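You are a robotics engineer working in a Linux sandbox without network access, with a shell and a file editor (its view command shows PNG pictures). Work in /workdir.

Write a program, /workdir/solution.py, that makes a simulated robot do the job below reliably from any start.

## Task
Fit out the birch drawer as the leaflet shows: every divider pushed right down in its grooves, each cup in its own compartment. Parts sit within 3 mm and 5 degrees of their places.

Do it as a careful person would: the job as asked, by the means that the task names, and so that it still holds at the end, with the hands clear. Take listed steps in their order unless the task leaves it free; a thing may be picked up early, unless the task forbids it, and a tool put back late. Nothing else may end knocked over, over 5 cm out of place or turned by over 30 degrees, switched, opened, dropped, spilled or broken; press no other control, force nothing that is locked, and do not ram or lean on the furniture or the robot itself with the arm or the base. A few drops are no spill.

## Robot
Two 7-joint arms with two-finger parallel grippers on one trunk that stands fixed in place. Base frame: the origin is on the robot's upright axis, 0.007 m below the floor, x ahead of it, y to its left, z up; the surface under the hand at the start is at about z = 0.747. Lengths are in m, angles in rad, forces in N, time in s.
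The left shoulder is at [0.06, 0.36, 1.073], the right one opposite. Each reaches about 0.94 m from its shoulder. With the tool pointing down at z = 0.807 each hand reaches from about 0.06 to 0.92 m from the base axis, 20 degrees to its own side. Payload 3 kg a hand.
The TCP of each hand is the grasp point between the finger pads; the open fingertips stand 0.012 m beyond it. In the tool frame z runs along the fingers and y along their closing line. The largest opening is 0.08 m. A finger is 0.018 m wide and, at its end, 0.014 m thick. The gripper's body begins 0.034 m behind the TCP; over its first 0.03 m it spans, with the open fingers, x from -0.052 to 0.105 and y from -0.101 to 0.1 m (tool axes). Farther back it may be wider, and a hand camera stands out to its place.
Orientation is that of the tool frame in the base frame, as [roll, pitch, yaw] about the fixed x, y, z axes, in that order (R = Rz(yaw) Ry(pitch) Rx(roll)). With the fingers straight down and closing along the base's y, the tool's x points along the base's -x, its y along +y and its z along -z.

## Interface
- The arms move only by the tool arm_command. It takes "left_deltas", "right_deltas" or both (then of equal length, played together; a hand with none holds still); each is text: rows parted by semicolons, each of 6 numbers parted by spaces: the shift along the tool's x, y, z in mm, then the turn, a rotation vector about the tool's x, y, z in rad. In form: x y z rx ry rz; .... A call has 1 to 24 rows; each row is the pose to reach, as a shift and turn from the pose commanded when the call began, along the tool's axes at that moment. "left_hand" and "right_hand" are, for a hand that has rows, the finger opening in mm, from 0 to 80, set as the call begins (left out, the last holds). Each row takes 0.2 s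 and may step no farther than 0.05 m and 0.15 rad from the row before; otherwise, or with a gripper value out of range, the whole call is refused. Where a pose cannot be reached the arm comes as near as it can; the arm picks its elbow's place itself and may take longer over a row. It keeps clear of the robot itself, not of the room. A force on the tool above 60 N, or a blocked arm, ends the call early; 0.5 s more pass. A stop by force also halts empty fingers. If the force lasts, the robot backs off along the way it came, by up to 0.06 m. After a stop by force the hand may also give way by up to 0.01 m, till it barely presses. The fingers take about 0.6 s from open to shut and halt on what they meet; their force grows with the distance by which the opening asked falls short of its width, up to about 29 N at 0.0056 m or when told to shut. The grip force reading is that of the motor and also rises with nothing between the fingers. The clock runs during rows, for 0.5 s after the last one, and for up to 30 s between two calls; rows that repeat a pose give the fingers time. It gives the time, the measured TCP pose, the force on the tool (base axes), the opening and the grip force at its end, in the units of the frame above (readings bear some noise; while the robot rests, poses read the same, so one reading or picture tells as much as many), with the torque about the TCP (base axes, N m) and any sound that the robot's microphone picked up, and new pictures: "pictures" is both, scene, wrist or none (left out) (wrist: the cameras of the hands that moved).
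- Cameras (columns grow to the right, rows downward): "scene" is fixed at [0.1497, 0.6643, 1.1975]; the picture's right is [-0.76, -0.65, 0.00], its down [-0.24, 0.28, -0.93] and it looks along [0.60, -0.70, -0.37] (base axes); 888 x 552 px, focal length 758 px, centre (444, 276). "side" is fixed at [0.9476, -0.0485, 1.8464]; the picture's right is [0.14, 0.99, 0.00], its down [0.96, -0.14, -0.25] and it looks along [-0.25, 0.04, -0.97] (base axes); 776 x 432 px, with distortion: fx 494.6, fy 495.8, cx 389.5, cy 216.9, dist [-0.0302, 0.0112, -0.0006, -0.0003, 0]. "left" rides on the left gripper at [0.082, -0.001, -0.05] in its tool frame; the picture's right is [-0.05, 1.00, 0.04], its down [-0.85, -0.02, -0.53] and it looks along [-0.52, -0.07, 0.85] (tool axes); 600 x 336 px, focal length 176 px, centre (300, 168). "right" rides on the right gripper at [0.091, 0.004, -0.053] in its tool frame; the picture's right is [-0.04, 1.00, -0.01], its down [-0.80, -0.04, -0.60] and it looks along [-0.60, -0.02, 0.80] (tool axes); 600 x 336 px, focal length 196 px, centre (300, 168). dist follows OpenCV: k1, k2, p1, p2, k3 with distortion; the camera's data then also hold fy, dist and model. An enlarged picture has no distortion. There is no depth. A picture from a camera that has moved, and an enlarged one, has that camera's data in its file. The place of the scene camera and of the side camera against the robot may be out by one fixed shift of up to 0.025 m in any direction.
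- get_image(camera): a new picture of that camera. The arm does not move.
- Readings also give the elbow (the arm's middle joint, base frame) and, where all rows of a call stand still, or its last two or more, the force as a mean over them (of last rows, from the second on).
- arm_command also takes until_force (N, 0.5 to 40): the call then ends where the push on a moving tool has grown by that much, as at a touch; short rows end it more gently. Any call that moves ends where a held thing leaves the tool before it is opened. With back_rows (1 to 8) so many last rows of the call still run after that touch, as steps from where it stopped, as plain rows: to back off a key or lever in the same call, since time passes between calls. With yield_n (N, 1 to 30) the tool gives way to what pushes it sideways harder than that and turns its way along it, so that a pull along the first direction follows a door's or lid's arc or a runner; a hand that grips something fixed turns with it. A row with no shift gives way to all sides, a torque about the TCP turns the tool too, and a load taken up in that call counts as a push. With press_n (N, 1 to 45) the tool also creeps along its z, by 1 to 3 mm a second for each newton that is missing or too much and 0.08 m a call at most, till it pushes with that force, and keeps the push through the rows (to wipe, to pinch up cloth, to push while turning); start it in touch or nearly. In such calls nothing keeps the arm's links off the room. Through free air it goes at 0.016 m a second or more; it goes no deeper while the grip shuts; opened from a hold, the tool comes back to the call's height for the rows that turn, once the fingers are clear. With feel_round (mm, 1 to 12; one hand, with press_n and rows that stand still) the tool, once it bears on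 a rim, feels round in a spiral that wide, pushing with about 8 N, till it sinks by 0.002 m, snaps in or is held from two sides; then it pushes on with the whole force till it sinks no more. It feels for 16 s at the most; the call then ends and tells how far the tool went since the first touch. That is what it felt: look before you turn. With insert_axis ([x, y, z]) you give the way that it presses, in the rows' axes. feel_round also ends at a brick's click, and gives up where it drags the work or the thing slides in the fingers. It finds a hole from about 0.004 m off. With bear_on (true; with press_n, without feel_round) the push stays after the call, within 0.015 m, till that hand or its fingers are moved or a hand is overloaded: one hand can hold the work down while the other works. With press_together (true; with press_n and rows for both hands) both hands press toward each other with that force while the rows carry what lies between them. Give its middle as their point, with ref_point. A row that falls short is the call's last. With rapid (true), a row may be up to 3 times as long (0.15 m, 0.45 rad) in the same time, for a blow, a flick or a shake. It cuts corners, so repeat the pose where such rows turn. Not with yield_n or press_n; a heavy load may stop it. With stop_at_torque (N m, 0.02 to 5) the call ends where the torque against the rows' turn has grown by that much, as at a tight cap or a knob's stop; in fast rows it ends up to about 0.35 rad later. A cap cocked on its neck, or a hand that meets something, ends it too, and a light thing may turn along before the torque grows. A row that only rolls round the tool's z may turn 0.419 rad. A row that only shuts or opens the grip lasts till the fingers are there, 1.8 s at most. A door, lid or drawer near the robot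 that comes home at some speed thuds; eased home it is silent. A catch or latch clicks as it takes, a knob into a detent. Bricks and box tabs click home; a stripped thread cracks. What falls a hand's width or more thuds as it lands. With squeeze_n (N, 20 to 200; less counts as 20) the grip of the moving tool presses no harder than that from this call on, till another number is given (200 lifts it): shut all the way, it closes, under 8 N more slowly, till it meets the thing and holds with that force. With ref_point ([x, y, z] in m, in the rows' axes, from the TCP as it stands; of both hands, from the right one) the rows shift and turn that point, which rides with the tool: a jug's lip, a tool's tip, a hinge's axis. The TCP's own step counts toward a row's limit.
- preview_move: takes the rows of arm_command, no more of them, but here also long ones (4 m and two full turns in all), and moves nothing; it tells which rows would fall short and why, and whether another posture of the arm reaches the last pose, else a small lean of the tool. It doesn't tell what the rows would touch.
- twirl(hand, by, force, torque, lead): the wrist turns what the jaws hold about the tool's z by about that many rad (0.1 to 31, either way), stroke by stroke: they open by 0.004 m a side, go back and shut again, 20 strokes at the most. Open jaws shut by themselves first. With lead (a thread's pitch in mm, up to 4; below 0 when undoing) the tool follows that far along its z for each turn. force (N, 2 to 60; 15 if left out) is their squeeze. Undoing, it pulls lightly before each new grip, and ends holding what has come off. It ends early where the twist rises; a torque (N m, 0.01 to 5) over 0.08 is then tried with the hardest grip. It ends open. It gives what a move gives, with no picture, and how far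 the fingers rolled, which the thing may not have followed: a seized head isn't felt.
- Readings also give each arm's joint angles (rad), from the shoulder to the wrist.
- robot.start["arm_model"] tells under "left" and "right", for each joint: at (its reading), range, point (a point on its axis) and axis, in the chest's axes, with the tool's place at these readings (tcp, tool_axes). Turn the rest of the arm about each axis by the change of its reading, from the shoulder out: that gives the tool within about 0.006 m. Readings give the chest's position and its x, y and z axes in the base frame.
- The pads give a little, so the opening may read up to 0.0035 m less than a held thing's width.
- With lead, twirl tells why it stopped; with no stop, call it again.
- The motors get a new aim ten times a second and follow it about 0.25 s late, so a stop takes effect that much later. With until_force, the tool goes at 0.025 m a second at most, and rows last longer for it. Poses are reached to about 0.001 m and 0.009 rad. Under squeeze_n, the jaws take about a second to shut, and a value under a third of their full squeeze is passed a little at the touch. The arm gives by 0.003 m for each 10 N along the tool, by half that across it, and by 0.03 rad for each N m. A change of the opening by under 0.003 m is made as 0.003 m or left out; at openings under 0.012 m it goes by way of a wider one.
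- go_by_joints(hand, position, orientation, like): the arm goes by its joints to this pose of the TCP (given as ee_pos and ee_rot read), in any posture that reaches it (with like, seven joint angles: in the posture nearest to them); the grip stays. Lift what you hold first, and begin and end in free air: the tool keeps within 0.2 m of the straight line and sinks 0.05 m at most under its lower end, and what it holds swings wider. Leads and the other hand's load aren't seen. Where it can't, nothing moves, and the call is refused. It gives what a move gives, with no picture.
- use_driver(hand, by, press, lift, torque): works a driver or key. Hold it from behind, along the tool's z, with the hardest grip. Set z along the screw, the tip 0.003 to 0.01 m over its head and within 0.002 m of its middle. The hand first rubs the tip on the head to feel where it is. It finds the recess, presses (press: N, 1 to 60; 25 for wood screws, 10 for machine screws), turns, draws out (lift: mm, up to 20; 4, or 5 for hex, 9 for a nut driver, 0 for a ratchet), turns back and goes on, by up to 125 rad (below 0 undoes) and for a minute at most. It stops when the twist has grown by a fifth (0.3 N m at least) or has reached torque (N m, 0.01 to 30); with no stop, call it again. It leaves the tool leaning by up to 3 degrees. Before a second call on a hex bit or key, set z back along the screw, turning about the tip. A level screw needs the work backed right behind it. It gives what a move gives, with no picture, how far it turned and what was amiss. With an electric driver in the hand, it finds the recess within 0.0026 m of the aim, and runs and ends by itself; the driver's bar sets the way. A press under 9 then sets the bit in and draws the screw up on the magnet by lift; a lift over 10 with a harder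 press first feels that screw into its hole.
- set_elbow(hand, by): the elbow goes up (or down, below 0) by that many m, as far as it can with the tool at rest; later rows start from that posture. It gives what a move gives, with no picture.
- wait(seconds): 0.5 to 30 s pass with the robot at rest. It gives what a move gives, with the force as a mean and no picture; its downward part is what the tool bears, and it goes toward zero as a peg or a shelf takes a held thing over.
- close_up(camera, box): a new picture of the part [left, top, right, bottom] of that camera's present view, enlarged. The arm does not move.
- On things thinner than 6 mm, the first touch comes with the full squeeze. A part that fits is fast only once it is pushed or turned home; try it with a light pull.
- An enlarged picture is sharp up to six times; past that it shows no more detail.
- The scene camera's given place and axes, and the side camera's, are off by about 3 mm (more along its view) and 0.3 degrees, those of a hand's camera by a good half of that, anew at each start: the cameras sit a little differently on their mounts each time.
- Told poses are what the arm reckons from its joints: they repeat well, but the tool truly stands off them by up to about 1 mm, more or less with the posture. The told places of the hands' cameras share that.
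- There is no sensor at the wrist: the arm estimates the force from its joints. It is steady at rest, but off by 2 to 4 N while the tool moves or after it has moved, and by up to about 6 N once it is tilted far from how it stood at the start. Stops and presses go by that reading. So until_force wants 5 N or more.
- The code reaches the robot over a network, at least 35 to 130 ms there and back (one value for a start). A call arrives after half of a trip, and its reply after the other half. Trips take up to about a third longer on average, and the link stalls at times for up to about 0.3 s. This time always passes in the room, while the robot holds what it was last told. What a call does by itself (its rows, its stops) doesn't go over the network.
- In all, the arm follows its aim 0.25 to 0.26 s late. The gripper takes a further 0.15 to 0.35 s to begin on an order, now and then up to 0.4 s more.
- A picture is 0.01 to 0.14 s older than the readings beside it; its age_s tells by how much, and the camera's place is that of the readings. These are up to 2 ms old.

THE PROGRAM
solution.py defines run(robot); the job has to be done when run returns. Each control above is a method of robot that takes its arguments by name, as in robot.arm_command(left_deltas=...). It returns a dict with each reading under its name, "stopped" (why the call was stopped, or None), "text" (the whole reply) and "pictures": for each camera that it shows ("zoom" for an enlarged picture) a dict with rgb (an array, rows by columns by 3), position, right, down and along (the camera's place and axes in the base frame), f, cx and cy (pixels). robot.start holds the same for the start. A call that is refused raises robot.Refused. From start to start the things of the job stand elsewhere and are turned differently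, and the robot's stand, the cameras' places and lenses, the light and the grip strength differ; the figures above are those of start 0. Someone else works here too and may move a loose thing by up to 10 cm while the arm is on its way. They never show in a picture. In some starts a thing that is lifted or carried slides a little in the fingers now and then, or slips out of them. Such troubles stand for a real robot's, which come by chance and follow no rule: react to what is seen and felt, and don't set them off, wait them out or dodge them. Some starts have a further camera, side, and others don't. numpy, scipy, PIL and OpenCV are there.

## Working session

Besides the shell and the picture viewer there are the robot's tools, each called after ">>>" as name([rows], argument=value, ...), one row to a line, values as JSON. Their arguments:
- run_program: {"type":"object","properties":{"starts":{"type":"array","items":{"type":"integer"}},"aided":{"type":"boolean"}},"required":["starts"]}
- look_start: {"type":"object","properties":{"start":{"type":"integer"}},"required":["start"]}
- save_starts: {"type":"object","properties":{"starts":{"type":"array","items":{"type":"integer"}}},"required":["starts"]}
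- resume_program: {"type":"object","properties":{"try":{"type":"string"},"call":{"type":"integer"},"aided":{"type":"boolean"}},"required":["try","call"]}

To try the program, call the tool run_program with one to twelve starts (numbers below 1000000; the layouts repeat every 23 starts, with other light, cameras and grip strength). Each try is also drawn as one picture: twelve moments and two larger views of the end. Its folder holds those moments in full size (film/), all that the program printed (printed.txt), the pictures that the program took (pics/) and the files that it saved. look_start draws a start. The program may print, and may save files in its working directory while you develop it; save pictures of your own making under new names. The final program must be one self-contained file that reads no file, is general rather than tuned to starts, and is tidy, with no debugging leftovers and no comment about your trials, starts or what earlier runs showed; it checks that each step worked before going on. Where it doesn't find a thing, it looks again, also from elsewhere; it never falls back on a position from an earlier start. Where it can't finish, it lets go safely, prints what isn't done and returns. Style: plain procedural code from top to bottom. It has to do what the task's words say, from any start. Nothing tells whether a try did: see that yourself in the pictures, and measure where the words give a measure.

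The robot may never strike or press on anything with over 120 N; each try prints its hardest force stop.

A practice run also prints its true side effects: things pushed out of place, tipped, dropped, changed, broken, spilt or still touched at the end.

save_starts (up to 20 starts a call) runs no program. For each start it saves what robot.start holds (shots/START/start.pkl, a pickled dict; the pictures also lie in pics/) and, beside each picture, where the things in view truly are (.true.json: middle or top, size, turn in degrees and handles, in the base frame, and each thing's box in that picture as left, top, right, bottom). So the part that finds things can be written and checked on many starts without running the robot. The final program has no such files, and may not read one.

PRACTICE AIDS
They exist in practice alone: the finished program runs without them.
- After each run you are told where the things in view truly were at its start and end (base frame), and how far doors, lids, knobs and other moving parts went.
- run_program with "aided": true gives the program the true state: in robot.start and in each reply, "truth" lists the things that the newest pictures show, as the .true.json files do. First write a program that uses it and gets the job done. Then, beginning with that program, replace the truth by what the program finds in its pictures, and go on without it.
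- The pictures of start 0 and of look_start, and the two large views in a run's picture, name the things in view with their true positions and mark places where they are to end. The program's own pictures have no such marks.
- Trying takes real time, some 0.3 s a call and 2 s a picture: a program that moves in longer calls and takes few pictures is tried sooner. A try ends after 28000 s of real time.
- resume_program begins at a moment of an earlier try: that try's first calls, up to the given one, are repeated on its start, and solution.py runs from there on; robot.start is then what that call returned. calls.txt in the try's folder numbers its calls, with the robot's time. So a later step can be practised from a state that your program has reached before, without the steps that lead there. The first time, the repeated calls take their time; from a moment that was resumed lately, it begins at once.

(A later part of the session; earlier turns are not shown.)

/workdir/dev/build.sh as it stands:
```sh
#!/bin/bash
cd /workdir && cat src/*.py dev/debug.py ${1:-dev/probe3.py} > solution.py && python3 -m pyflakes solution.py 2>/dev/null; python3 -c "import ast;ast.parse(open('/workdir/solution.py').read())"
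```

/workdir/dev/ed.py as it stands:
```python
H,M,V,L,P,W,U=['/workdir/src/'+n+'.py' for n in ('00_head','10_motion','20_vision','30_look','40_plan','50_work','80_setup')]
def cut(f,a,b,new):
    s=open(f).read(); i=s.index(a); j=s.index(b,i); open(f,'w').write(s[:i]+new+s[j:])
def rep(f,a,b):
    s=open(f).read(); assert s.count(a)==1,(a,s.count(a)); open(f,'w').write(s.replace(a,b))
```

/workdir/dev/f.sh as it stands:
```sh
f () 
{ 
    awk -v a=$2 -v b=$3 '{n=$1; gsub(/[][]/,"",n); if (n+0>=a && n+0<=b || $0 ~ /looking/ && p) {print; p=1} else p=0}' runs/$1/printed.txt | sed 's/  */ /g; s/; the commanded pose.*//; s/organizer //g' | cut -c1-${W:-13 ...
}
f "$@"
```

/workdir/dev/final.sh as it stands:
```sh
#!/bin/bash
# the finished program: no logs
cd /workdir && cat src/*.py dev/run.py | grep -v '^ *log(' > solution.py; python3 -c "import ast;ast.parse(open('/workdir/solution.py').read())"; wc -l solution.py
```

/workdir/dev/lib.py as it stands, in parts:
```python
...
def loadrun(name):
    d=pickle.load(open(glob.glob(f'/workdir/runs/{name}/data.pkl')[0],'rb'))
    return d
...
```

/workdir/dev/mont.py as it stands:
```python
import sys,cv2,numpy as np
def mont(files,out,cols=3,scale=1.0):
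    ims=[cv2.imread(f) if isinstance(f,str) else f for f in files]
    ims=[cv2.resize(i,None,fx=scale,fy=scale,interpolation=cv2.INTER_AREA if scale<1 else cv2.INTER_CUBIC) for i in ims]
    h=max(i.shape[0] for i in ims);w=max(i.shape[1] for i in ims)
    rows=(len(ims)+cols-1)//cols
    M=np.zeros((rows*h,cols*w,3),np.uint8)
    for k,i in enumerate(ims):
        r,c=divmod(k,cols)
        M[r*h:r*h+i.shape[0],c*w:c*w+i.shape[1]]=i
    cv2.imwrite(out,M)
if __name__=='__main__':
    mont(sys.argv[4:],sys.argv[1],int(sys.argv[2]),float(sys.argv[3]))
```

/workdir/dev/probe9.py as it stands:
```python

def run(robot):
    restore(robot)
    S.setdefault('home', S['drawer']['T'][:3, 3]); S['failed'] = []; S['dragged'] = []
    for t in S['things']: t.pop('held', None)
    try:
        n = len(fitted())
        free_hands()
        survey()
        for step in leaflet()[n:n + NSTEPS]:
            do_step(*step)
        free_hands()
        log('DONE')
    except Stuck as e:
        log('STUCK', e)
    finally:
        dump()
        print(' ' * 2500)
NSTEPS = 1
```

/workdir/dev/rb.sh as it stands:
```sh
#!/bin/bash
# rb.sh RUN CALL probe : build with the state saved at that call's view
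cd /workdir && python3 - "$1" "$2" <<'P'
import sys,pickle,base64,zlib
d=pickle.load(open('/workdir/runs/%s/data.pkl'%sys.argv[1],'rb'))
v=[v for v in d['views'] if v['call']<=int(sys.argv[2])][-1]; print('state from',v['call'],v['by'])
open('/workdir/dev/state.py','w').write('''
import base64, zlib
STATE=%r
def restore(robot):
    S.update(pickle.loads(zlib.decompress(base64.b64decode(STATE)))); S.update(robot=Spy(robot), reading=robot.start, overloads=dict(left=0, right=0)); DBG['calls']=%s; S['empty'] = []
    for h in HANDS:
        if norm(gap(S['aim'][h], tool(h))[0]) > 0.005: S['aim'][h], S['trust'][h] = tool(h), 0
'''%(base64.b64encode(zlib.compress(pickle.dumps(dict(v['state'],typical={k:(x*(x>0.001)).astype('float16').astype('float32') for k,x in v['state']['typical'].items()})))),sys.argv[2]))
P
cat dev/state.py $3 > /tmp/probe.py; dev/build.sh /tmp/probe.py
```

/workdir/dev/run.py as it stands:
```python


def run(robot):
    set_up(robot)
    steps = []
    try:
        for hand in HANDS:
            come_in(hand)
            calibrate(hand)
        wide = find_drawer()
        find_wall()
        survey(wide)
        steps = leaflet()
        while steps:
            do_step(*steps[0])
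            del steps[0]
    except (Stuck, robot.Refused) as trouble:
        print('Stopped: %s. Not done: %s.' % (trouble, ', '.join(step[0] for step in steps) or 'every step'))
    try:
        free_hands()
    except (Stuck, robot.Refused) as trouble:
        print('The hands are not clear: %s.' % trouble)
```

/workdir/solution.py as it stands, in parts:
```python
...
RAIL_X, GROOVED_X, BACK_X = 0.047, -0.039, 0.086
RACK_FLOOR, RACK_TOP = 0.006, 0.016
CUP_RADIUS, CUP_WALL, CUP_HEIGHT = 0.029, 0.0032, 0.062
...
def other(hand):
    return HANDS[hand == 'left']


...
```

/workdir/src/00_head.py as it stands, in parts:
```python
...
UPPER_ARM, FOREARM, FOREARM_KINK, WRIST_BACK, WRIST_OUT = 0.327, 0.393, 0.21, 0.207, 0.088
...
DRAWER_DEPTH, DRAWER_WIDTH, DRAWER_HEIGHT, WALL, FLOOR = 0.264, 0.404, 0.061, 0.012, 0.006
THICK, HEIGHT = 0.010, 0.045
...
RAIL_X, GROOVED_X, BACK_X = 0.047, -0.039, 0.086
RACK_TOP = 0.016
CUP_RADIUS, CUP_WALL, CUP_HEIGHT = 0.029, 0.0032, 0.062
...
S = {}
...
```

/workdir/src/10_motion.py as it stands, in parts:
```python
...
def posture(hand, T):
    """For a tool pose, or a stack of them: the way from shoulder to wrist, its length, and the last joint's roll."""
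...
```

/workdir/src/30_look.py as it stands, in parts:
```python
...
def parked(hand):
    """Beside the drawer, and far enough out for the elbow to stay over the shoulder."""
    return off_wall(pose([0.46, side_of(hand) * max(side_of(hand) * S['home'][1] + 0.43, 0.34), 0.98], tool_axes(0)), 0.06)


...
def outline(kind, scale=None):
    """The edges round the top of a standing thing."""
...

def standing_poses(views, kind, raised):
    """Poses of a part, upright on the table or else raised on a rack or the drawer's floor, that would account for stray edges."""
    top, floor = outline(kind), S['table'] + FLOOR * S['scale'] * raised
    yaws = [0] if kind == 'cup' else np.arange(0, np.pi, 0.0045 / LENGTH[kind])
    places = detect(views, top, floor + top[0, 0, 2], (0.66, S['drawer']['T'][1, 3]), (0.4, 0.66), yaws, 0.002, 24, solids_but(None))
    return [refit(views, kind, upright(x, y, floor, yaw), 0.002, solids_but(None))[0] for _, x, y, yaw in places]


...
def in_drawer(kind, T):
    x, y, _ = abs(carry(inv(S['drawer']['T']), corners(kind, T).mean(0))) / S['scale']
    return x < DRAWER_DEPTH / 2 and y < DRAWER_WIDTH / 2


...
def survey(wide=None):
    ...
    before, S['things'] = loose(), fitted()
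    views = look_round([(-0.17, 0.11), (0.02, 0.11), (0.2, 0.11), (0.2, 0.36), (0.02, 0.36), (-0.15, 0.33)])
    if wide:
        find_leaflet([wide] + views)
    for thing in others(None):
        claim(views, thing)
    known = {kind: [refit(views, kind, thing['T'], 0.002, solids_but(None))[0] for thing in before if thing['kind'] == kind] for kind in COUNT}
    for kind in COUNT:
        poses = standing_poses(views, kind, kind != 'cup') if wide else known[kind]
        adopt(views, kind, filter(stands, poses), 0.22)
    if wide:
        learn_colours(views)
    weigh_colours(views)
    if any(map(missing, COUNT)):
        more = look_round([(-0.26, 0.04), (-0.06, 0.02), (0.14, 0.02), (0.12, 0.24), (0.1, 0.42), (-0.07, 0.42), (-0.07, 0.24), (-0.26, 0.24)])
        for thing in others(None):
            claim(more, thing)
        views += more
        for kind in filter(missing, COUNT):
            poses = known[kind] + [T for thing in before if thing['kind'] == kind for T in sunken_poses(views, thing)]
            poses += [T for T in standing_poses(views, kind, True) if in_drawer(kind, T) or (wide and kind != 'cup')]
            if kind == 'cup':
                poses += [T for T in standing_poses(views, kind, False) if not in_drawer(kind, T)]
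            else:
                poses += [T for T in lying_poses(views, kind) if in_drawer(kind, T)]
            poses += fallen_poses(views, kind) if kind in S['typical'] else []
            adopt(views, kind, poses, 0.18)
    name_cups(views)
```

```bash
cd /workdir && bash dev/f.sh 061_start292 580 760 | cut -c1-220 | head -90; cat dev/cases.py
```

```text
[582] relocate cup [ 0.15 0.68 0. 0. -0. -0. ] 0.63
[584] shut 0.0051 22.3
[588] DROP blue cup
blue cup: dropped on purpose; looking again.
[592] SETBACK [('blue cup', [0.576, -0.112, 0.824], -158.0, 0)]
[624] follow [ 0.87 0.1 -0.22 1.51 -2.96 3. ]
[624] found cup 0.47 [ 736.75 -417.28 736.51] 0 0 [0.25 0.28]
[661] follow [ 0.11 0.01 0. -0. 0. 0.55]
[661] found cup 0.37 [ 576.23 -112.38 790.83] -26 1 [-0.23 0.38]
[661] colours [-0.37 0.22] ('red cup', 'blue cup')
[661] blue cup direct left cost 0.7 span 4 [ 7.5 28. 63.47] pitch 0.00 roll 0.00
[664] relocate cup [-0.2 0.52 -0.13 0.05 0.02 -0. ] 0.88
[666] shut 0.0047 22.1
[670] drawer [-0.16 0.98 -0.39 1.9 -1.29 -3.24] 0.93
[670] part [ 1.38 1.26 0.13 8.28 -7.61 0.05] 0.96
[672] cup [ 0.47 -0.02 -0.66 2.23 -1.51 -1.1 ]
[675] relocate cup [ 0.3 -0.05 0.01 -0.01 -0. -0. ] 0.95
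[677] drawer [-0.06 -0.2 0.03 0.02 -0.76 -0.28] 0.92
[677] relocate cup [ 0.24 -0.05 0. -0. -0. -0. ] 0.92
[677] cup off [0.26 0.4 ]
[677] red cup direct right cost 0.2 span 4 [ 0. 28.98 63.47] pitch -0.00 roll 0.00
[681] relocate cup [-0.24 -0.07 0. -0. -0. -0. ] 0.57
[683] shut 0.0043 21.6
[687] drawer [ 0.04 -0.95 0.89 0.2 3.96 5.25] 0.87
[687] part [ 1.61 1.52 0.14 14.14 -11.04 -1.23] 0.87
[689] cup [ 0.14 -0.03 -0.04 0.24 0.32 -3.6 ]
[692] relocate cup [-0.65 0.39 0.01 -0. -0. 0. ] 0.88
[694] drawer [-0.28 0.11 0.15 -0.06 -1.44 0.39] 0.87
[694] relocate cup [-0.45 0.45 0. -0. -0. -0. ] 0.90
[694] cup off [-0.3 -0.54]
[696] DONE
# the surveys that followed a drop: (run, first views+things, later views, state, truth)
exec(open('/workdir/dev/lib.py').read())
import re
KIND = {'long drawer rail': 'rail', 'grooved divider': 'grooved', 'short divider': 'short'}
def off(t): return ''
def centre(kind,T): return carry(T,[0,0,(CUP_HEIGHT if kind=='cup' else HEIGHT)/2*S['scale']])
def drops(run):
    return [(int(a),b) for a,b in re.findall(r'\[(\d+)\] DROP (\w+)',open('/workdir/runs/%s/printed.txt'%run).read())]
def survey_after(d,call):
    vs=d['views']; i=[k for k,v in enumerate(vs) if v['call']>call and v['by']=='look_down'][0]; j=i
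    while j<len(vs) and vs[j]['by']=='look_down' and j-i<30: j+=1
    return vs[i-1],vs[i:j],vs[min(j,len(vs)-1)]
def truth_of(vs):
    tr={(t['name'],)+tuple(np.round(t['centre'],2)):dict(t,kind=KIND.get(t['name'],'cup')) for v in vs for t in v['truth'] or [] if t['name'] in KIND or 'organizer cup' in t['name']}
    return list(tr.values())
```

```bash
cd /workdir && python3 - <<'E'
exec(open('/workdir/dev/ed.py').read())
rep(L,'''def standing_poses(views, kind, raised):
    """Poses of a part, upright on the table or else raised on a rack or the drawer's floor, that would account for stray edges."""
    top, floor = outline(kind), S['table'] + FLOOR * S['scale'] * raised''','''def standing_poses(views, kind, level):
    """Poses of a part, upright at that level over the table, that would account for stray edges."""
    top, floor = outline(kind), S['table'] + level * S['scale']''')
rep(L,'''standing_poses(views, kind, kind != 'cup') if wide''','''standing_poses(views, kind, RACK_FLOOR * (kind != 'cup')) if wide''')
rep(L,'''            poses += [T for T in standing_poses(views, kind, True) if in_drawer(kind, T) or (wide and kind != 'cup')]
            if kind == 'cup':
                poses += [T for T in standing_poses(views, kind, False) if not in_drawer(kind, T)]
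''','''            poses += [T for T in standing_poses(views, kind, FLOOR) if in_drawer(kind, T) or (wide and kind != 'cup')]
            if kind == 'cup':
                poses += [T for T in standing_poses(views, kind, FLOOR + HEIGHT) if in_drawer(kind, T)]
                poses += [T for T in standing_poses(views, kind, 0) if not in_drawer(kind, T)]
''')
rep(H,'RACK_TOP = 0.016','RACK_FLOOR, RACK_TOP = 0.006, 0.016')
E
(python3 dev/resurvey.py 061_start295:541 061_start293:487 061_start289:468 061_start290:624 > /tmp/r1.txt 2>&1 & python3 dev/resurvey.py 061_start292:475:588 061_start291:641  061_start294:443 > /tmp/r2.txt 2>&1; wait); cat /tmp/r1.txt /tmp/r2.txt | tail -40; bash dev/f.sh 061_start289 460 600 | cut -c1-200 | head -40
```

```text
061_start295 541  ['cup ev 0.38 err 0.4 tilt 0/0'] low 0.54 missing [] 58s
061_start293 487  ['cup ev 0.47 err 0.7 tilt 0/0'] low 0.52 missing [] 66s
061_start289 468  ['hollow 67 18', 'cup ev 0.25 err 1.1 tilt 90/90'] low 0.36 missing [] 60s
061_start290 624  ['hollow 470 0', 'cup ev 0.38 err 0.7 tilt 29/29'] low 0.57 missing [] 57s
061_start292 475  ['hollow 379 0', 'cup ev 0.35 err 0.4 tilt 37/37'] low 0.51 missing [] 62s
061_start292 588  ['cup ev 0.35 err 0.7 tilt 0/0'] low 0.49 missing [] 64s
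061_start291 641  ['hollow 346 0', 'cup ev 0.32 err 1.4 tilt 45/46'] low 0.46 missing [] 58s
061_start294 443  ['cup ev 0.48 err 1.2 tilt 1/0'] low 0.5 missing [] 61s
[463] relocate cup [ 0.23 -3.1 0. -0. -0. 0. ] 0.73
[465] shut 0.004 20.9
[468] DROP white cup
white cup: dropped on purpose; looking again.
[472] SETBACK [('grooved divider', [0.554, 0.194, 0.762], -172.0, 0), ('short divider', [0.681, 0.21, 0.762], 7.0, 0), ('short div
[502] follow [ 1.29 -3.31 -0.08 0.12 2.28 -5.47]
[502] found cup 0.44 [ 753.34 -306.19 731.85] 0 0 [-0.34 0.19]
[502] found cup 0.34 [ 923.37 -178.5 731.85] 0 0 [ 0.63 -1.5 ]
[542] follow [-0.06 0.11 0. 0. 0. -0.92]
[542] hollow 67.14172131885002 17.73660753636728
[542] found cup 0.25 [545.98 152.26 768.64] -86 90 [-30.98 -2.26]
[542] colours [-0.43 0.2 -0.13] ('red cup', 'blue cup', 'white cup')
[542] white cup relay None
[542] white cup relay None
white cup: there is no way to get it out of the drawer; looking again.
[543] SETBACK [('white cup', [0.515, 0.15, 0.768], 95.0, 90)]
[572] follow [ 0.03 -0.07 -0. -0. -0. 0.85]
[572] found cup 0.40 [ 753.65 -306.22 731.85] -0 0 [-0.65 0.22]
[572] found cup 0.36 [ 923.03 -178.74 731.85] 0 0 [ 0.97 -1.26]
```

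```bash
cd /workdir && bash dev/rb.sh 061_start289 472 dev/probe9.py && ls runs | tail -12
```

```text
state from 463 take
060_start254
060_start264
061_start20
061_start264
061_start288
061_start289
061_start290
061_start291
061_start292
061_start293
061_start294
061_start295
```

>>> resume_program(try="061_start289", call=472, aided=true)

```text
start 289: the program ran to its end; ended at 1862 s after 512 calls; force stops 0; side effects: none; picture: runs/062_start289/film.png
truly, at the start (base frame, m): birch drawer middle [0.608, 0.078, 0.764], turned -83.0 degrees; long drawer rail middle [0.816, 0.124, 0.762], turned 93.0 degrees; grooved divider middle [0.649, 0.531, 0.762], turned -175.0 degrees; grooved divider middle [0.653, 0.485, 0.762], turned -175.0 degrees; grooved divider middle [0.657, 0.439, 0.762], turned -175.0 degrees; grooved divider middle [0.661, 0.393, 0.762], turned -175.0 degrees; short divider middle [0.572, -0.206, 0.762], turned -92.0 degrees; short divider middle [0.616, -0.208, 0.762], turned -92.0 degrees; short divider middle [0.659, -0.209, 0.762], turned -92.0 degrees; short divider middle [0.702, -0.21, 0.762], turned -92.0 degrees; short divider middle [0.744, -0.215, 0.762], turned -92.0 degrees; short divider middle [0.789, -0.213, 0.762], turned -92.0 degrees; short divider middle [0.832, -0.214, 0.762], turned -92.0 degrees; white organizer cup middle [0.556, -0.318, 0.765], turned -85.0 degrees; blue organizer cup middle [0.924, -0.18, 0.765], turned 86.0 degrees; red organizer cup middle [0.753, -0.306, 0.765], turned -94.0 degrees
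truly, at the end (base frame, m): birch drawer middle [0.608, 0.079, 0.764], turned -83.0 degrees; long drawer rail middle [0.656, 0.086, 0.762], turned 97.0 degrees; grooved divider middle [0.554, 0.194, 0.762], turned -172.0 degrees; grooved divider middle [0.564, 0.114, 0.762], turned -172.0 degrees; grooved divider middle [0.573, 0.034, 0.762], turned -172.0 degrees; grooved divider middle [0.585, -0.046, 0.762], turned -172.0 degrees; short divider middle [0.681, 0.21, 0.762], turned 7.0 degrees; short divider middle [0.692, 0.13, 0.762], turned -173.0 degrees; short divider middle [0.701, 0.05, 0.762], turned -173.0 degrees; short divider middle [0.548, 0.233, 0.762], turned -82.0 degrees; short divider middle [0.6, 0.16, 0.762], turned -83.0 degrees; short divider middle [0.538, -0.01, 0.762], turned -82.0 degrees; short divider middle [0.589, -0.085, 0.762], turned -84.0 degrees; white organizer cup middle [0.675, 0.25, 0.771], turned 55.0 degrees; blue organizer cup middle [0.924, -0.18, 0.765], turned 86.0 degrees; red organizer cup middle [0.753, -0.306, 0.765], turned -94.0 degrees
```

```bash
cd /workdir && grep -v '^ *$' runs/062_start289/printed.txt | cut -c1-200 | head -90
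```

```text
[502]    follow [ 1.13 -3.13 -0.08  0.12  2.28 -5.83]
[502]    found cup 0.45 [ 753.1  -306.51  731.85] 0 0 [-0.1   0.51]
[502]    found cup 0.37 [ 923.14 -178.95  731.85] 0 0 [ 0.86 -1.05]
[542]    follow [ 0.23 -0.13  0.    0.   -0.   -0.58]
[542]    hollow 63.382654247871315 33.120347283588146
[542]    found cup 0.25 [545.9  153.56 767.79] -86 90 [-30.9   -3.56]
[542]    colours [-0.43  0.2  -0.1 ] ('red cup', 'blue cup', 'white cup')
[542] white cup relay None
[542] drag left [ 0.02 -0.    0.  ] 0.0 180 0.0 0.0
[544] REPLY stopped in row 2 (left hand): the force on the tool changed by as much as was asked; the commanded pose now lies on the row's line, as far along as the tool got stopped in row 2 (left hand
[544]    touch [-0.43 -0.44 -1.1   3.59  2.    0.  ]
[546]    dragged [ 0.18 -0.22 -0.9  -1.59 -2.   -2.  ] [-3.3, 1.0, 4.6]
[575]    follow [-0.16  0.06 -0.   -0.   -0.    0.66]
[575]    found cup 0.44 [ 753.54 -306.15  731.85] 0 0 [-0.54  0.15]
[575]    found cup 0.36 [ 924.09 -178.44  731.85] 0 0 [-0.09 -1.56]
[615]    follow [ 0.04  0.1   0.    0.    0.   -0.6 ]
[615]    hollow 74.87343871462484 40.474318931332526
[615]    found cup 0.39 [565.17 150.55 768.87] -85 91 [-32.17  -2.55]
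[615]    colours [-0.42  0.2  -0.06] ('red cup', 'blue cup', 'white cup')
[615] white cup relay right cost 2.8 span 64 [ 5.21 29.53 32.05] pitch 0.00 roll 0.00
[619]    relocate cup [ 0.32  1.47 -0.32  0.64 -0.9   0.  ] 0.86
[619]    hollow 0 0
[620]    at [ 0.17 -1.33  0.05 -1.84 -1.15 -0.09] [-1.0, 0.8, -0.3]
[621]    shut 0.063 66.2
[625] REPLY stopped in row 5 (right hand): the force on the tool changed by as much as was asked; the commanded pose now lies on the row's line, as far along as the tool got stopped in row 5 (right ha
[625]    down [-0.19 -0.4  -2.23  3.4   1.74  2.19]
[627] white cup relay right cost 2.1 span 60 [ 0.56  2.08 52.75] pitch -0.80 roll 0.00
[630] REPLY None right hand out of reach, approached as far as the arm can: row 6 (row 6: the arm would meet the other arm; short by 0.003 m and 0.105 rad)
white cup: the arm could not go on; looking again.
[631] SETBACK [('white organizer cup', [0.342, 0.236, 0.762], 89.0, 89)]
[663]    follow [-0.04 -0.1  -0.    0.   -0.    0.47]
[663]    found cup 0.44 [ 753.17 -306.42  731.85] 0 0 [-0.17  0.42]
[663]    found cup 0.33 [ 923.01 -179.    731.85] 0 0 [ 0.99 -1.  ]
[703]    follow [ 0.17  0.01  0.    0.    0.   -0.47]
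[703]    hollow 0 -35.08454234568814
[703]    found cup 0.45 [371.71 236.71 757.94] -86 87 [-29.71  -0.71]
[703]    colours [-0.42  0.2  -0.06] ('red cup', 'blue cup', 'white cup')
[703] white cup relay right cost 2.9 span 60 [ 2.04  1.17 52.52] pitch 0.90 roll 0.00
[706] REPLY None right hand out of reach, approached as far as the arm can: row 7 (row 7: the arm would meet the other arm; short by 0.019 m and 0.017 rad)
white cup: the arm could not go on; looking again.
[707] SETBACK [('white organizer cup', [0.342, 0.236, 0.762], 89.0, 89)]
[738]    follow [-0.1  -0.28 -0.   -0.   -0.    0.56]
[738]    found cup 0.43 [ 753.01 -306.39  731.85] 0 0 [-0.01  0.39]
[738]    found cup 0.33 [ 922.67 -179.06  731.85] 0 0 [ 1.33 -0.94]
[778]    follow [ 0.08  0.27  0.    0.    0.   -0.6 ]
[778]    hollow 0 -34.37975431567876
[778]    found cup 0.48 [371.69 236.26 758.16] -88 87 [-29.69  -0.26]
[778]    colours [-0.42  0.21 -0.06] ('red cup', 'blue cup', 'white cup')
[778] white cup relay right cost 8.1 span 60 [ 1.37  1.37 52.95] pitch -0.70 roll 0.00
[783] REPLY None right hand out of reach, approached as far as the arm can: row 3 (row 3: the arm would meet the other arm; short by 0.009 m and 0.052 rad)
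white cup: the arm could not go on; looking again.
[784] SETBACK [('white organizer cup', [0.342, 0.236, 0.762], 89.0, 89)]
[818]    follow [-0.18 -0.14 -0.   -0.   -0.    0.23]
[818]    found cup 0.43 [ 753.11 -306.75  731.85] 0 0 [-0.11  0.75]
[818]    found cup 0.36 [ 923.28 -179.05  731.85] 0 0 [ 0.72 -0.95]
[859]    follow [ 0.16  0.15  0.    0.   -0.    0.17]
[859]    hollow 0 -36.0345233627369
[859]    found cup 0.47 [371.78 235.87 758.51] -95 87 [-29.78   0.13]
[859]    colours [-0.42  0.19 -0.06] ('red cup', 'blue cup', 'white cup')
[859] white cup relay right cost 9.3 span 60 [-2.04  1.17 52.52] pitch 0.90 roll 0.00
[862] REPLY None right hand out of reach, approached as far as the arm can: row 6 (row 6: the arm would meet the other arm; short by 0.017 m and 0.017 rad)
white cup: the arm could not go on; looking again.
[863] SETBACK [('white organizer cup', [0.342, 0.236, 0.762], 89.0, 89)]
[894]    follow [-0.09 -0.09 -0.   -0.   -0.    0.4 ]
[894]    found cup 0.43 [ 753.2  -306.46  731.85] 0 0 [-0.2   0.46]
[894]    found cup 0.35 [ 923.55 -178.82  731.85] 0 0 [ 0.45 -1.18]
[935]    follow [ 0.17 -0.04  0.   -0.    0.   -0.73]
[935]    hollow 0 -19.14765249329271
[935]    found cup 0.46 [371.91 236.36 758.58] -87 87 [-29.91  -0.36]
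[935]    colours [-0.42  0.21 -0.06] ('red cup', 'blue cup', 'white cup')
[935] white cup relay right cost 2.7 span 60 [ 1.98  1.98 45.23] pitch -1.20 roll 0.00
[941]    relocate cup [  0.71   2.61  -0.12  34.7  -15.    -0.12] 0.83
[941]    hollow 0 0
[942]    at [ 1.34  0.01  0.15  0.89 -2.07  0.68] [0.8, 0.2, 0.8]
[943]    shut 0.058 65.9
[950] REPLY stopped in row 5 (right hand): the force on the tool changed by as much as was asked; the commanded pose now lies on the row's line, as far along as the tool got stopped in row 5 (right ha
[950]    down [ 0.41  0.27 -0.84 -0.2   0.74 -1.06]
[952] white cup relay right cost 2.0 span 60 [ 1.86  1.08 52.75] pitch -0.80 roll 0.00
[954]    relocate cup [-3.93  3.9   2.91 -5.35 29.83  0.08] 0.84
[954]    hollow 0 0
[955]    at [ 0.23 -0.2   0.53 -2.3  -0.28  4.14] [0.0, -2.3, 0.7]
[956]    shut 0.059 66.3
[962] REPLY stopped in row 4 (right hand): the force on the tool changed by as much as was asked; the commanded pose now lies on the row's line, as far along as the tool got stopped in row 4 (right ha
[962]    down [-0.66  0.13 -0.75 -3.32 -1.   -3.62]
[964] white cup direct left cost 0.0 span 4 [ 14.16 -24.53  62.03] pitch -0.00 roll 0.00
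[970]    relocate cup [ 1.21  0.86  0.    0.   -0.    0.  ] 0.76
[972]    shut 0.0047 24.4
[976]    drawer [ 0.02 -0.12 -0.12 -0.89 -1.47  0.35] 0.92
[976]    part [  1.02  -0.73  -1.11  -0.02 -11.14  -1.49] 0.98
[978]    cup [-0.18  0.35 -0.9  -1.21 -0.87 -5.15]
```

```bash
cd /workdir && cat src/40_plan.py; grep -n "def park" -B1 -A16 src/*.py; grep -v '^ *$' runs/062_start289/printed.txt | cut -c1-200 | tail -8
```

```text
# ---------------------------------------------------------------- planning

def box_points(boxes, spacing=0.011):
    points = []
    for low, high in boxes:
        axes = [np.linspace(a, b, int(np.ceil((b - a) / spacing)) + 1) for a, b in zip(low, high)]
        points.append(np.stack(np.meshgrid(*axes), -1).reshape(-1, 3))
    return np.concatenate(points)


def hand_points(hand, width):
    """Points all over the parts of the hand and its camera that could meet something."""
    body = [[[-0.018, -0.101, -0.032], [0.018, 0.101, -0.032]], [[-0.029, -0.103, -0.056], [0.029, 0.103, -0.056]],
            [[-0.053, -0.016, -0.08], [-0.032, 0.016, -0.043]]]
    body += [[[-0.02, y, -0.095], [0.02, y, -0.05]] for y in (-0.104, 0.104)]
    camera = carry(S['camera'][hand]['mount'], box_points([[[-0.015, -0.015, -0.028], [0.015, 0.015, 0]]]))
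    return np.concatenate([box_points(body), box_points(finger_boxes(width)), camera])


def distances(points, solids, most):
    """How far each point keeps from the solids, up to `most`; below 0 inside them."""
    least = np.full(len(points), float(most))
    for T, boxes in solids:
        local, (low, high) = T[:3, :3].T @ points.T + inv(T)[:3, 3:], boxes.transpose(1, 2, 0)[..., None]
        near = np.maximum(low.min(1) - local, local - high.max(1)).max(0) < most
        local = local.compress(near, 1)[:, None]
        least[near] = np.minimum(least[near], np.maximum(low - local, local - high).max(0).min(0))
    return least


def clearance(points, solids, most=None):
    """How far the points keep from the solids: up to `most` or else their height over the table."""
    return distances(points, solids, most or points[:, 2].min() - S['table']).min()


def fitted():
    return [thing for thing in S['things'] if 'place' in thing]


def loose():
    return [thing for thing in S['things'] if 'place' not in thing]


def others(thing):
    return [S['drawer'], S['leaflet']] + [each for each in S['things'] if each is not thing]


def solids_but(thing):
    return [solid(each) for each in others(thing)]


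def choices(*values):
    return [grid.ravel() for grid in np.meshgrid(*values)]


def both_ways(values):
    return np.union1d(values, np.negative(values))


def tip_depth(pitch):
    """How far the fingertips' lowest corner lies under the TCP."""
    return 0.0105 * np.cos(pitch) + 0.009 * abs(np.sin(pitch))


# A set of grips is: their costs, the width between the pads, the tool in the thing's axes
# as the fingers shut, and the tool in these axes once the thing hangs free between the pads.

def edge_grips(kind, depths=(0.01, 0.005, 0.001), rolled=True):
    """Grips on a board's faces, over its upper edge."""
    rolls = np.arange(17) / 20 if kind == 'rail' else np.arange(5) / 10
    offset, depth, yaw, pitch, roll = choices(both_ways(GRIP_OFFSETS[kind]), depths, [0, np.pi], np.arange(-9, 10) / 10, both_ways(rolls * rolled))
    at = np.c_[offset * S['scale'] * np.cos(yaw), np.zeros(len(yaw)), HEIGHT * S['scale'] - depth]
    cost = 50 * abs(offset + 0.002) + 4 * abs(pitch) + 15 * abs(roll) + 30 * np.maximum(abs(roll) - 0.4, 0) + (0.01 - depth) ** 2 * 25000
    return cost, THICK * S['scale'], pose(at, tool_axes(yaw, pitch, roll)), pose(at, tool_axes(yaw, pitch))


def flat_grips(kind, plain=False):
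    """Grips on the long edges of a lying board; the cheapest leave room for the other hand."""
    pitches = np.arange(-8, 17 if kind == 'short' else 9) / 10
    ways = ([0.007], both_ways([0, 0.3, 0.6]), [0]) if plain else ([0.012, 0.007, 0.005, 0.0035], pitches, both_ways([0, 0.1, 0.2]))
    offset, yaw, depth, pitch, roll = choices(both_ways(GRIP_OFFSETS[kind][:5]), [0, np.pi], *ways)
    height = (THICK - HEIGHT / 2 * abs(roll)) * S['scale'] - depth + tip_depth(pitch)
    at = np.c_[offset * S['scale'] * np.cos(yaw), np.zeros(len(yaw)), height]
    cost = 50 * abs(offset - (0.022 if kind == 'short' else 0.058)) + 4 * abs(pitch - (0.7 if kind == 'short' else 0))
    cost += 15 * abs(roll) + np.interp(depth, [0.0035, 0.007, 0.012], [4.2, 0, 1])
    return cost, HEIGHT * S['scale'], *(inv(laid_down(kind)) @ pose(at, tool_axes(yaw, pitch, lean)) for lean in (roll, 0))


def lengthwise_grips():
    """Grips on the ends of a short board that lies or leans between dividers; the hand sinks the last bit by touch."""
    level = choices([0], [0, 0.12, -0.12], np.arange(-3, 4) / 50, np.arange(5) / 1000, [0, 0.01, -0.01])
    steep = choices(np.arange(-8, 9) / 5, [0, 0.12, -0.12], [0, 0.1, -0.1], [0.01], [0])
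    pitch, skew, roll, depth, across = np.tile(np.hstack([level, steep]), 2)
    yaw = np.repeat([np.pi / 2, -np.pi / 2], len(pitch) // 2)
    at = np.c_[0 * yaw, across + 0.018 * np.sin(pitch) * np.sin(yaw), THICK * S['scale'] - depth + tip_depth(pitch)]
    poses = pose(at, tool_axes(yaw + skew, pitch, roll)), pose(at, tool_axes(yaw, pitch)) @ pose(0.004 * UP)
    cost = 1200 * np.maximum(0.004 - depth, 0) + 40 * abs(roll) + 50 * abs(across) + 12 * abs(skew)
    return cost, LENGTH['short'] * S['scale'], *(inv(laid_down('short')) @ T for T in poses)


def rim_grips(most_pitch, most_roll=0.0):
    """Grips on a cup's wall, with the tool leaning by no more than that along the wall and across it."""
    pitches, rolls = (both_ways(np.arange(0, most + 0.01, 0.1)) for most in (most_pitch, most_roll))
    angle, yaw, pitch, roll = choices(np.radians(np.arange(0, 360, 15)), [-np.pi / 2, np.pi / 2], pitches, rolls)
    at = np.c_[np.c_[np.cos(angle), np.sin(angle)] * (CUP_RADIUS - CUP_WALL / 2), np.full(len(angle), CUP_HEIGHT - 0.002)] * S['scale']
    return 4 * abs(pitch) + 12 * abs(roll), CUP_WALL + 0.001, *(pose(at, tool_axes(angle + yaw, pitch, lean)) for lean in (roll, 0))


def body_grips():
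    """Grips round the outside of a cup, from above, from the side and from below."""
    yaw, pitch = choices(np.radians(np.arange(0, 360, 15)), np.arange(-24, 25) / 10)
    height = np.interp(abs(pitch), [1.0, np.pi - 1.0], [CUP_HEIGHT - 0.013, 0.013]) * S['scale']
    grip = pose(height[:, None] * UP, tool_axes(yaw, pitch)) @ pose(-0.003 * UP)
    return 2 * abs(pitch), 2 * CUP_RADIUS * S['scale'], grip, grip


def end_grips():
    """Grips on the rim and the bottom of a lying cup; the shallow ones serve between dividers."""
    angle, yaw, depth = choices(np.radians(np.arange(0, 360, 5)), [0, np.pi], [0.019, 0.0105, 0.009, 0.007])
    grip = pose(np.zeros((len(angle), 3)), turn(angle[:, None] * UP)) @ inv(laid_down('cup'))
    grip = grip @ pose(UP * (2 * CUP_RADIUS * S['scale'] + tip_depth(0) - depth[:, None]), tool_axes(yaw))
    return 300 * (0.019 - depth), CUP_HEIGHT * S['scale'], grip, grip


def alike(thing, goal):
    """The poses in which a thing looks as it does at the goal; the long rail is swung round only high in the air."""
    poses = [goal @ upright(0, 0, 0, angle) for angle in np.radians(np.arange(0, 360, 15 if thing['kind'] == 'cup' else 180))]
    free = thing['kind'] != 'rail' or thing['T'][2, 3] > carrying_height()
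    return [T for T in poses if free or T[:3, 0] @ thing['T'][:3, 0] >= 0]


def strain(hand, T):
    """A cost for a stretched arm, a wound-up or bent-back wrist, a steeply leaning tool and a near wall; endless out of reach."""
    _, distance, roll = posture(hand, T)
    excess = [distance - 0.68, abs(roll - ROLL_MIDDLE[hand]) - 2.3, -0.1 - bend(hand, T), T[..., 2, 2] + 0.7, 0.05 - wall_room(T)]
    return np.where(reaches(hand, T), 0.2 * abs(roll) + np.tensordot([30, 2, 20, 10, 60], np.maximum(excess, 0), 1), np.inf)


def crowding(hand, T):
    """An endless cost where tool or wrist come near the other hand as it is parked."""
    way = T[..., :2, 3] - parked(other(hand))[:2, 3]
    return np.where((norm(way, axis=-1) < 0.28) | (norm(way - WRIST_BACK * T[..., :2, 2], axis=-1) < 0.24), np.inf, 0)


def best_plan(thing, grips, goals, limit, T=None):
    """The cheapest way, under the limit, to take a thing (as if it were at T) and to bring it to one of the goals,
    unless these are None. None if there is no way."""
    kind, around = thing['kind'], solids_but(thing)
    ends = np.reshape([end for goal in goals or [] for end in alike(thing, goal)], (-1, 4, 4))
    costs, span, closings, holds = grips
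    T = thing['T'] if T is None else T
    starts, best = T @ closings, None
    play, margin = (0.006, 0.0003) if span > 0.06 and kind == 'short' else (TAKING_PLAY[kind], 0.002)
    widths = np.minimum(span + play + 0.025 * norm((closings - holds)[:, :3, 1], axis=1) * (span < 0.02), 0.08).round(4)
    for hand in HANDS:
        body = cache(partial(hand_points, hand))
        cost = costs + strain(hand, starts) / 2 + crowding(hand, starts) + 4 * abs(starts[:, 2, 1]) * (kind == 'cup')
        for failed in S['failed']:
            cost += 6 * ((norm(starts[:, :3, 3] - failed[:3, 3], axis=1) < 0.011) & (starts[:, :3, 0] @ failed[:3, 0] > 0.9))
        for i in np.argsort(cost):
            if cost[i] >= limit:
                break
            points = carry(starts[i], body(widths[i]))
            if points[:, 2].min() < S['table'] + 0.001 or any(clearance(points, [each], 0.01) < margin for each in around):
                continue
            if any(clearance(points - back * (T @ holds[i])[:3, 2], around, 0.01) < margin / 2 for back in (0.006, 0.012, 0.024, 0.04)):
                continue
            plan = {'hand': hand, 'span': span, 'width': widths[i], 'grip': closings[i], 'hold': holds[i]}
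            if goals is None:
                limit, best = cost[i], dict(plan, cost=cost[i])
            stops = ends @ holds[i]
            ending = np.where(reaches(hand, stops, STRETCH - 0.02), strain(hand, stops) + crowding(hand, stops), np.inf)
            for k in np.argsort(ending):
                if cost[i] + ending[k] < limit and clearance(carry(stops[k], body(span + LEAVING_PLAY[kind])), around) > 0.0025:
                    limit, best = cost[i] + ending[k], dict(plan, goal=ends[k], cost=cost[i] + ending[k])
    return best


def rest_places(thing, lying=False):
    """Free places on the table, in front of the drawer, where a thing can be stood or laid and taken afresh."""
    farthest = min(corners('drawer', S['drawer']['T'])[:, 0].min() - (0.115 if lying else 0.06), 0.47)
    spots = [upright(max(x, NEAREST), y, S['table'], np.pi / 2) for y in (0, 0.08, -0.08, 0.16, -0.16, 0.24, -0.24) for x in (farthest, 0.36)]
    points = box_points(shape(thing['kind'])[1])
    spots = [T for T in spots if clearance(carry(T, points), solids_but(thing), 0.05) > 0.04]
    return [T @ upright(0, 0, 0, yaw) @ laid_down(thing['kind']) for T in spots for yaw in (0, np.pi)] if lying else spots


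def resting_costs(hand, places, grip):
    places = np.reshape(places, (-1, 4, 4))
    return strain(hand, places @ grip) + crowding(hand, places @ grip) + 8 * abs(places[:, 1, 3])


def passing(giver, thing):
    """How the other hand can take over a board that is held flat: the board's pose in the air,
    its pose in the giver's hand, and the taker's grip. None if there is no room for both hands."""
    kind, taker = thing['kind'], other(giver)
    yaw, pitch, roll, y = choices(np.radians(np.arange(0, 360, 15)), both_ways([0, 0.4 * (kind == 'short')]), [0.6, 0.8, 1.0], [-0.08, 0, 0.08])
    airs = pose(np.c_[0 * y + 0.52, y, 0 * y + S['table'] + 0.21], Rotation.from_euler('ZYX', np.c_[yaw, pitch, roll]).as_matrix())
    costs, span, grips, _ = edge_grips(kind, [0.01], False)
    places = [T @ upright(0, 0, 0, yaw) for T in rest_places(thing) for yaw in (0, np.pi)]
    costs += [resting_costs(taker, places, grip).min(initial=np.inf) for grip in grips]
    widths = {giver: thing['span'] + LEAVING_PLAY[kind], taker: span + 0.016}
    points = {hand: hand_points(hand, widths[hand]) for hand in HANDS}
    least, best = np.inf, None
    for held in (thing['held'], flipped(kind, thing['held'], 1)):
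        for cost, grip in zip(costs, grips):
            tools = {giver: inv(held), taker: grip}
            room = min(clearance(carry(tools[hand], points[hand]), [(tools[other(hand)], hand_boxes(widths[other(hand)]))], 0.05) for hand in HANDS)
            if room < 0.006:
                continue
            apart = abs(carry(tools[giver], -0.07 * UP)[0] - carry(grip, -0.07 * UP)[0])
            total = cost / 2 + 5 * abs(pitch) - 50 * min(room, 0.025) - 60 * min(apart, 0.11) - 0.5 * airs[:, :3, 0] @ (tool(giver) @ held)[:3, 0]
            for hand in HANDS:
                T = airs @ tools[hand]
                arm, _, wound = posture(hand, T)
                crossing = 0.12 - side_of(hand) * (arm + S['shoulder'][hand])[:, 1]
                total += strain(hand, T) + 0.5 * abs(wound - ROLL_MIDDLE[hand]) + np.maximum(0.35 - bend(hand, T), 0) * 5 + np.maximum(crossing, 0) * 30
            if total.min() < least:
                least, best = total.min(), (airs[total.argmin()], held, grip)
    return best


def leaflet():
    """The leaflet's steps: name, kind and place in the drawer's axes."""
    steps = [('rail', 'rail', RAIL_X, 0, np.pi / 2)]
    steps += [('grooved divider', 'grooved', GROOVED_X, COLUMN * k, 0) for k in (1.5, 0.5, -0.5, -1.5)]
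    steps += [('back divider', 'short', BACK_X, COLUMN * k, 0) for k in (1.5, 0.5, -0.5)]
    steps += [('cross divider', 'short', GROOVED_X + ROW * row, COLUMN * k, np.pi / 2) for row, k in ((0, 2), (1, 1), (-1, -1), (0, -2))]
    steps += [(name, 'cup', BACK_X, COLUMN * k, 0) for name, k in (('white cup', 2), ('blue cup', 1), ('red cup', 0))]
    return [(name, kind, upright(*np.array([x, y, FLOOR]) * S['scale'], yaw)) for name, kind, x, y, yaw in steps]
src/30_look.py-4-
src/30_look.py:5:def parked(hand):
src/30_look.py-6-    """Beside the drawer, and far enough out for the elbow to stay over the shoulder."""
src/30_look.py-7-    return off_wall(pose([0.46, side_of(hand) * max(side_of(hand) * S['home'][1] + 0.43, 0.34), 0.98], tool_axes(0)), 0.06)
src/30_look.py-8-
src/30_look.py-9-
src/30_look.py:10:def park(hand):
src/30_look.py-11-    for _ in range(3):
src/30_look.py-12-        if norm(gap(S['aim'][hand], parked(hand))[0]) < 0.02 or travel(hand, parked(hand), S['table'] + 0.18):
src/30_look.py-13-            return
src/30_look.py-14-        move(hand, off_wall(shifted(S['aim'][hand], [0, 0.04 * side_of(hand), 0.005]), 0.025), until_force=10)
src/30_look.py-15-
src/30_look.py-16-
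src/30_look.py-17-def snap(hand, points=None, most=4.0):
src/30_look.py-18-    """A view from a hand's camera, enlarged as far as the points, if any, allow."""
src/30_look.py-19-    camera = S['camera'][hand]
src/30_look.py-20-    size, zoom = camera['size'], 1.0
src/30_look.py-21-    if points is not None:
src/30_look.py-22-        pixels = np.clip(project(dict(camera, eye=tool(hand) @ camera['mount']), points), 0, size)
src/30_look.py-23-        low, high = pixels.min(0), pixels.max(0)
src/30_look.py-24-        zoom = min(most, *(size / (high - low + 1)))
src/30_look.py-25-    if zoom < 1.1:
src/30_look.py-26-        picture = S['robot'].get_image(camera=hand)['pictures'][hand]
[976]    drawer [ 0.02 -0.12 -0.12 -0.89 -1.47  0.35] 0.92
[976]    part [  1.02  -0.73  -1.11  -0.02 -11.14  -1.49] 0.98
[978]    cup [-0.18  0.35 -0.9  -1.21 -0.87 -5.15]
[981]    relocate cup [-0.05  0.48  0.01  0.   -0.    0.  ] 0.88
[983]    drawer [ 0.04  0.01 -0.11 -0.88 -2.71 -1.05] 0.91
[983]    relocate cup [-0.22  0.16  0.    0.   -0.   -0.  ] 0.99
[983]    cup off [-0.28  0.32]
[984] DONE
```

```bash
cd /workdir && cat > dev/c6.py <<'E'
exec(open('/workdir/dev/lib.py').read())
d=loadrun('062_start289'); S.update(d['state'])
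print(S['shoulder'], parked('left')[:3,3])
def show(T):
    w=T[:3,3]-WRIST_BACK*T[:3,2]; arm=posture('right',T)[0]+S['shoulder']['right']
    print(T[:3,3].round(3),T[:3,2].round(2),'wrist',w.round(3),arm.round(3),norm((w-S['shoulder']['left'])[:2]).round(3),norm(w-S['shoulder']['left']).round(3))
for T in S['failed']: show(T)
print()
for v in d['views']:
    if v['by']=='take': print(v['call'],end=' '); show(v['tool'])
E
python3 dev/c6.py
```

```text
{'left': array([0.0598, 0.36  , 1.073 ]), 'right': array([ 0.0596, -0.36  ,  1.073 ])} [0.46   0.5073 0.98  ]
[0.319 0.24  0.764] [ 0.7  -0.   -0.72] wrist [0.175 0.24  0.912] [0.178 0.152 0.915] 0.166 0.231
[0.319 0.237 0.763] [ 0.58  0.02 -0.82] wrist [0.2   0.233 0.932] [0.196 0.146 0.928] 0.188 0.236
[0.319 0.237 0.763] [ 0.73  0.02 -0.68] wrist [0.168 0.233 0.904] [0.174 0.146 0.909] 0.166 0.237
[0.319 0.237 0.764] [ 0.58 -0.12 -0.81] wrist [0.2   0.261 0.931] [0.19  0.173 0.937] 0.172 0.223

619 [0.53  0.174 0.873] [ 0.04 -0.37 -0.93] wrist [0.522 0.25  1.065] [0.466 0.186 1.088] 0.475 0.475
941 [0.315 0.238 0.842] [ 0.31 -0.03 -0.95] wrist [0.251 0.243 1.039] [0.228 0.159 1.033] 0.224 0.227
954 [ 0.408 -0.24   0.833] [-0.7   0.   -0.72] wrist [ 0.552 -0.24   0.982] [ 0.492 -0.265  1.04 ] 0.777 0.782
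970 [ 0.337 -0.014  0.875] [-0.  0. -1.] wrist [ 0.337 -0.015  1.082] [ 0.282 -0.083  1.082] 0.466 0.466
```

```bash
cd /workdir && python3 - <<'E'
exec(open('/workdir/dev/ed.py').read())
rep(P,'''    """An endless cost where tool or wrist come near the other hand as it is parked."""
    way = T[..., :2, 3] - parked(other(hand))[:2, 3]
    return np.where((norm(way, axis=-1) < 0.28) | (norm(way - WRIST_BACK * T[..., :2, 2], axis=-1) < 0.24), np.inf, 0)
''','''    """An endless cost where tool or wrist come near the other arm as it is parked."""
    tip, wrist = T[..., :2, 3], T[..., :2, 3] - WRIST_BACK * T[..., :2, 2]
    idle, shoulder = parked(other(hand))[:2, 3], S['shoulder'][other(hand)][:2]
    near = (norm(tip - idle, axis=-1) < 0.28) | (norm(wrist - idle, axis=-1) < 0.24) | (norm(wrist - shoulder, axis=-1) < 0.27)
    return np.where(near, np.inf, 0)
''')
E
bash dev/final.sh && python3 dev/lint.py | grep -v "unused local"; cp -r src old/src_063; cp solution.py old/final_063.py
```

```text
1897 solution.py
unused globals {'run'}
max line 152
```

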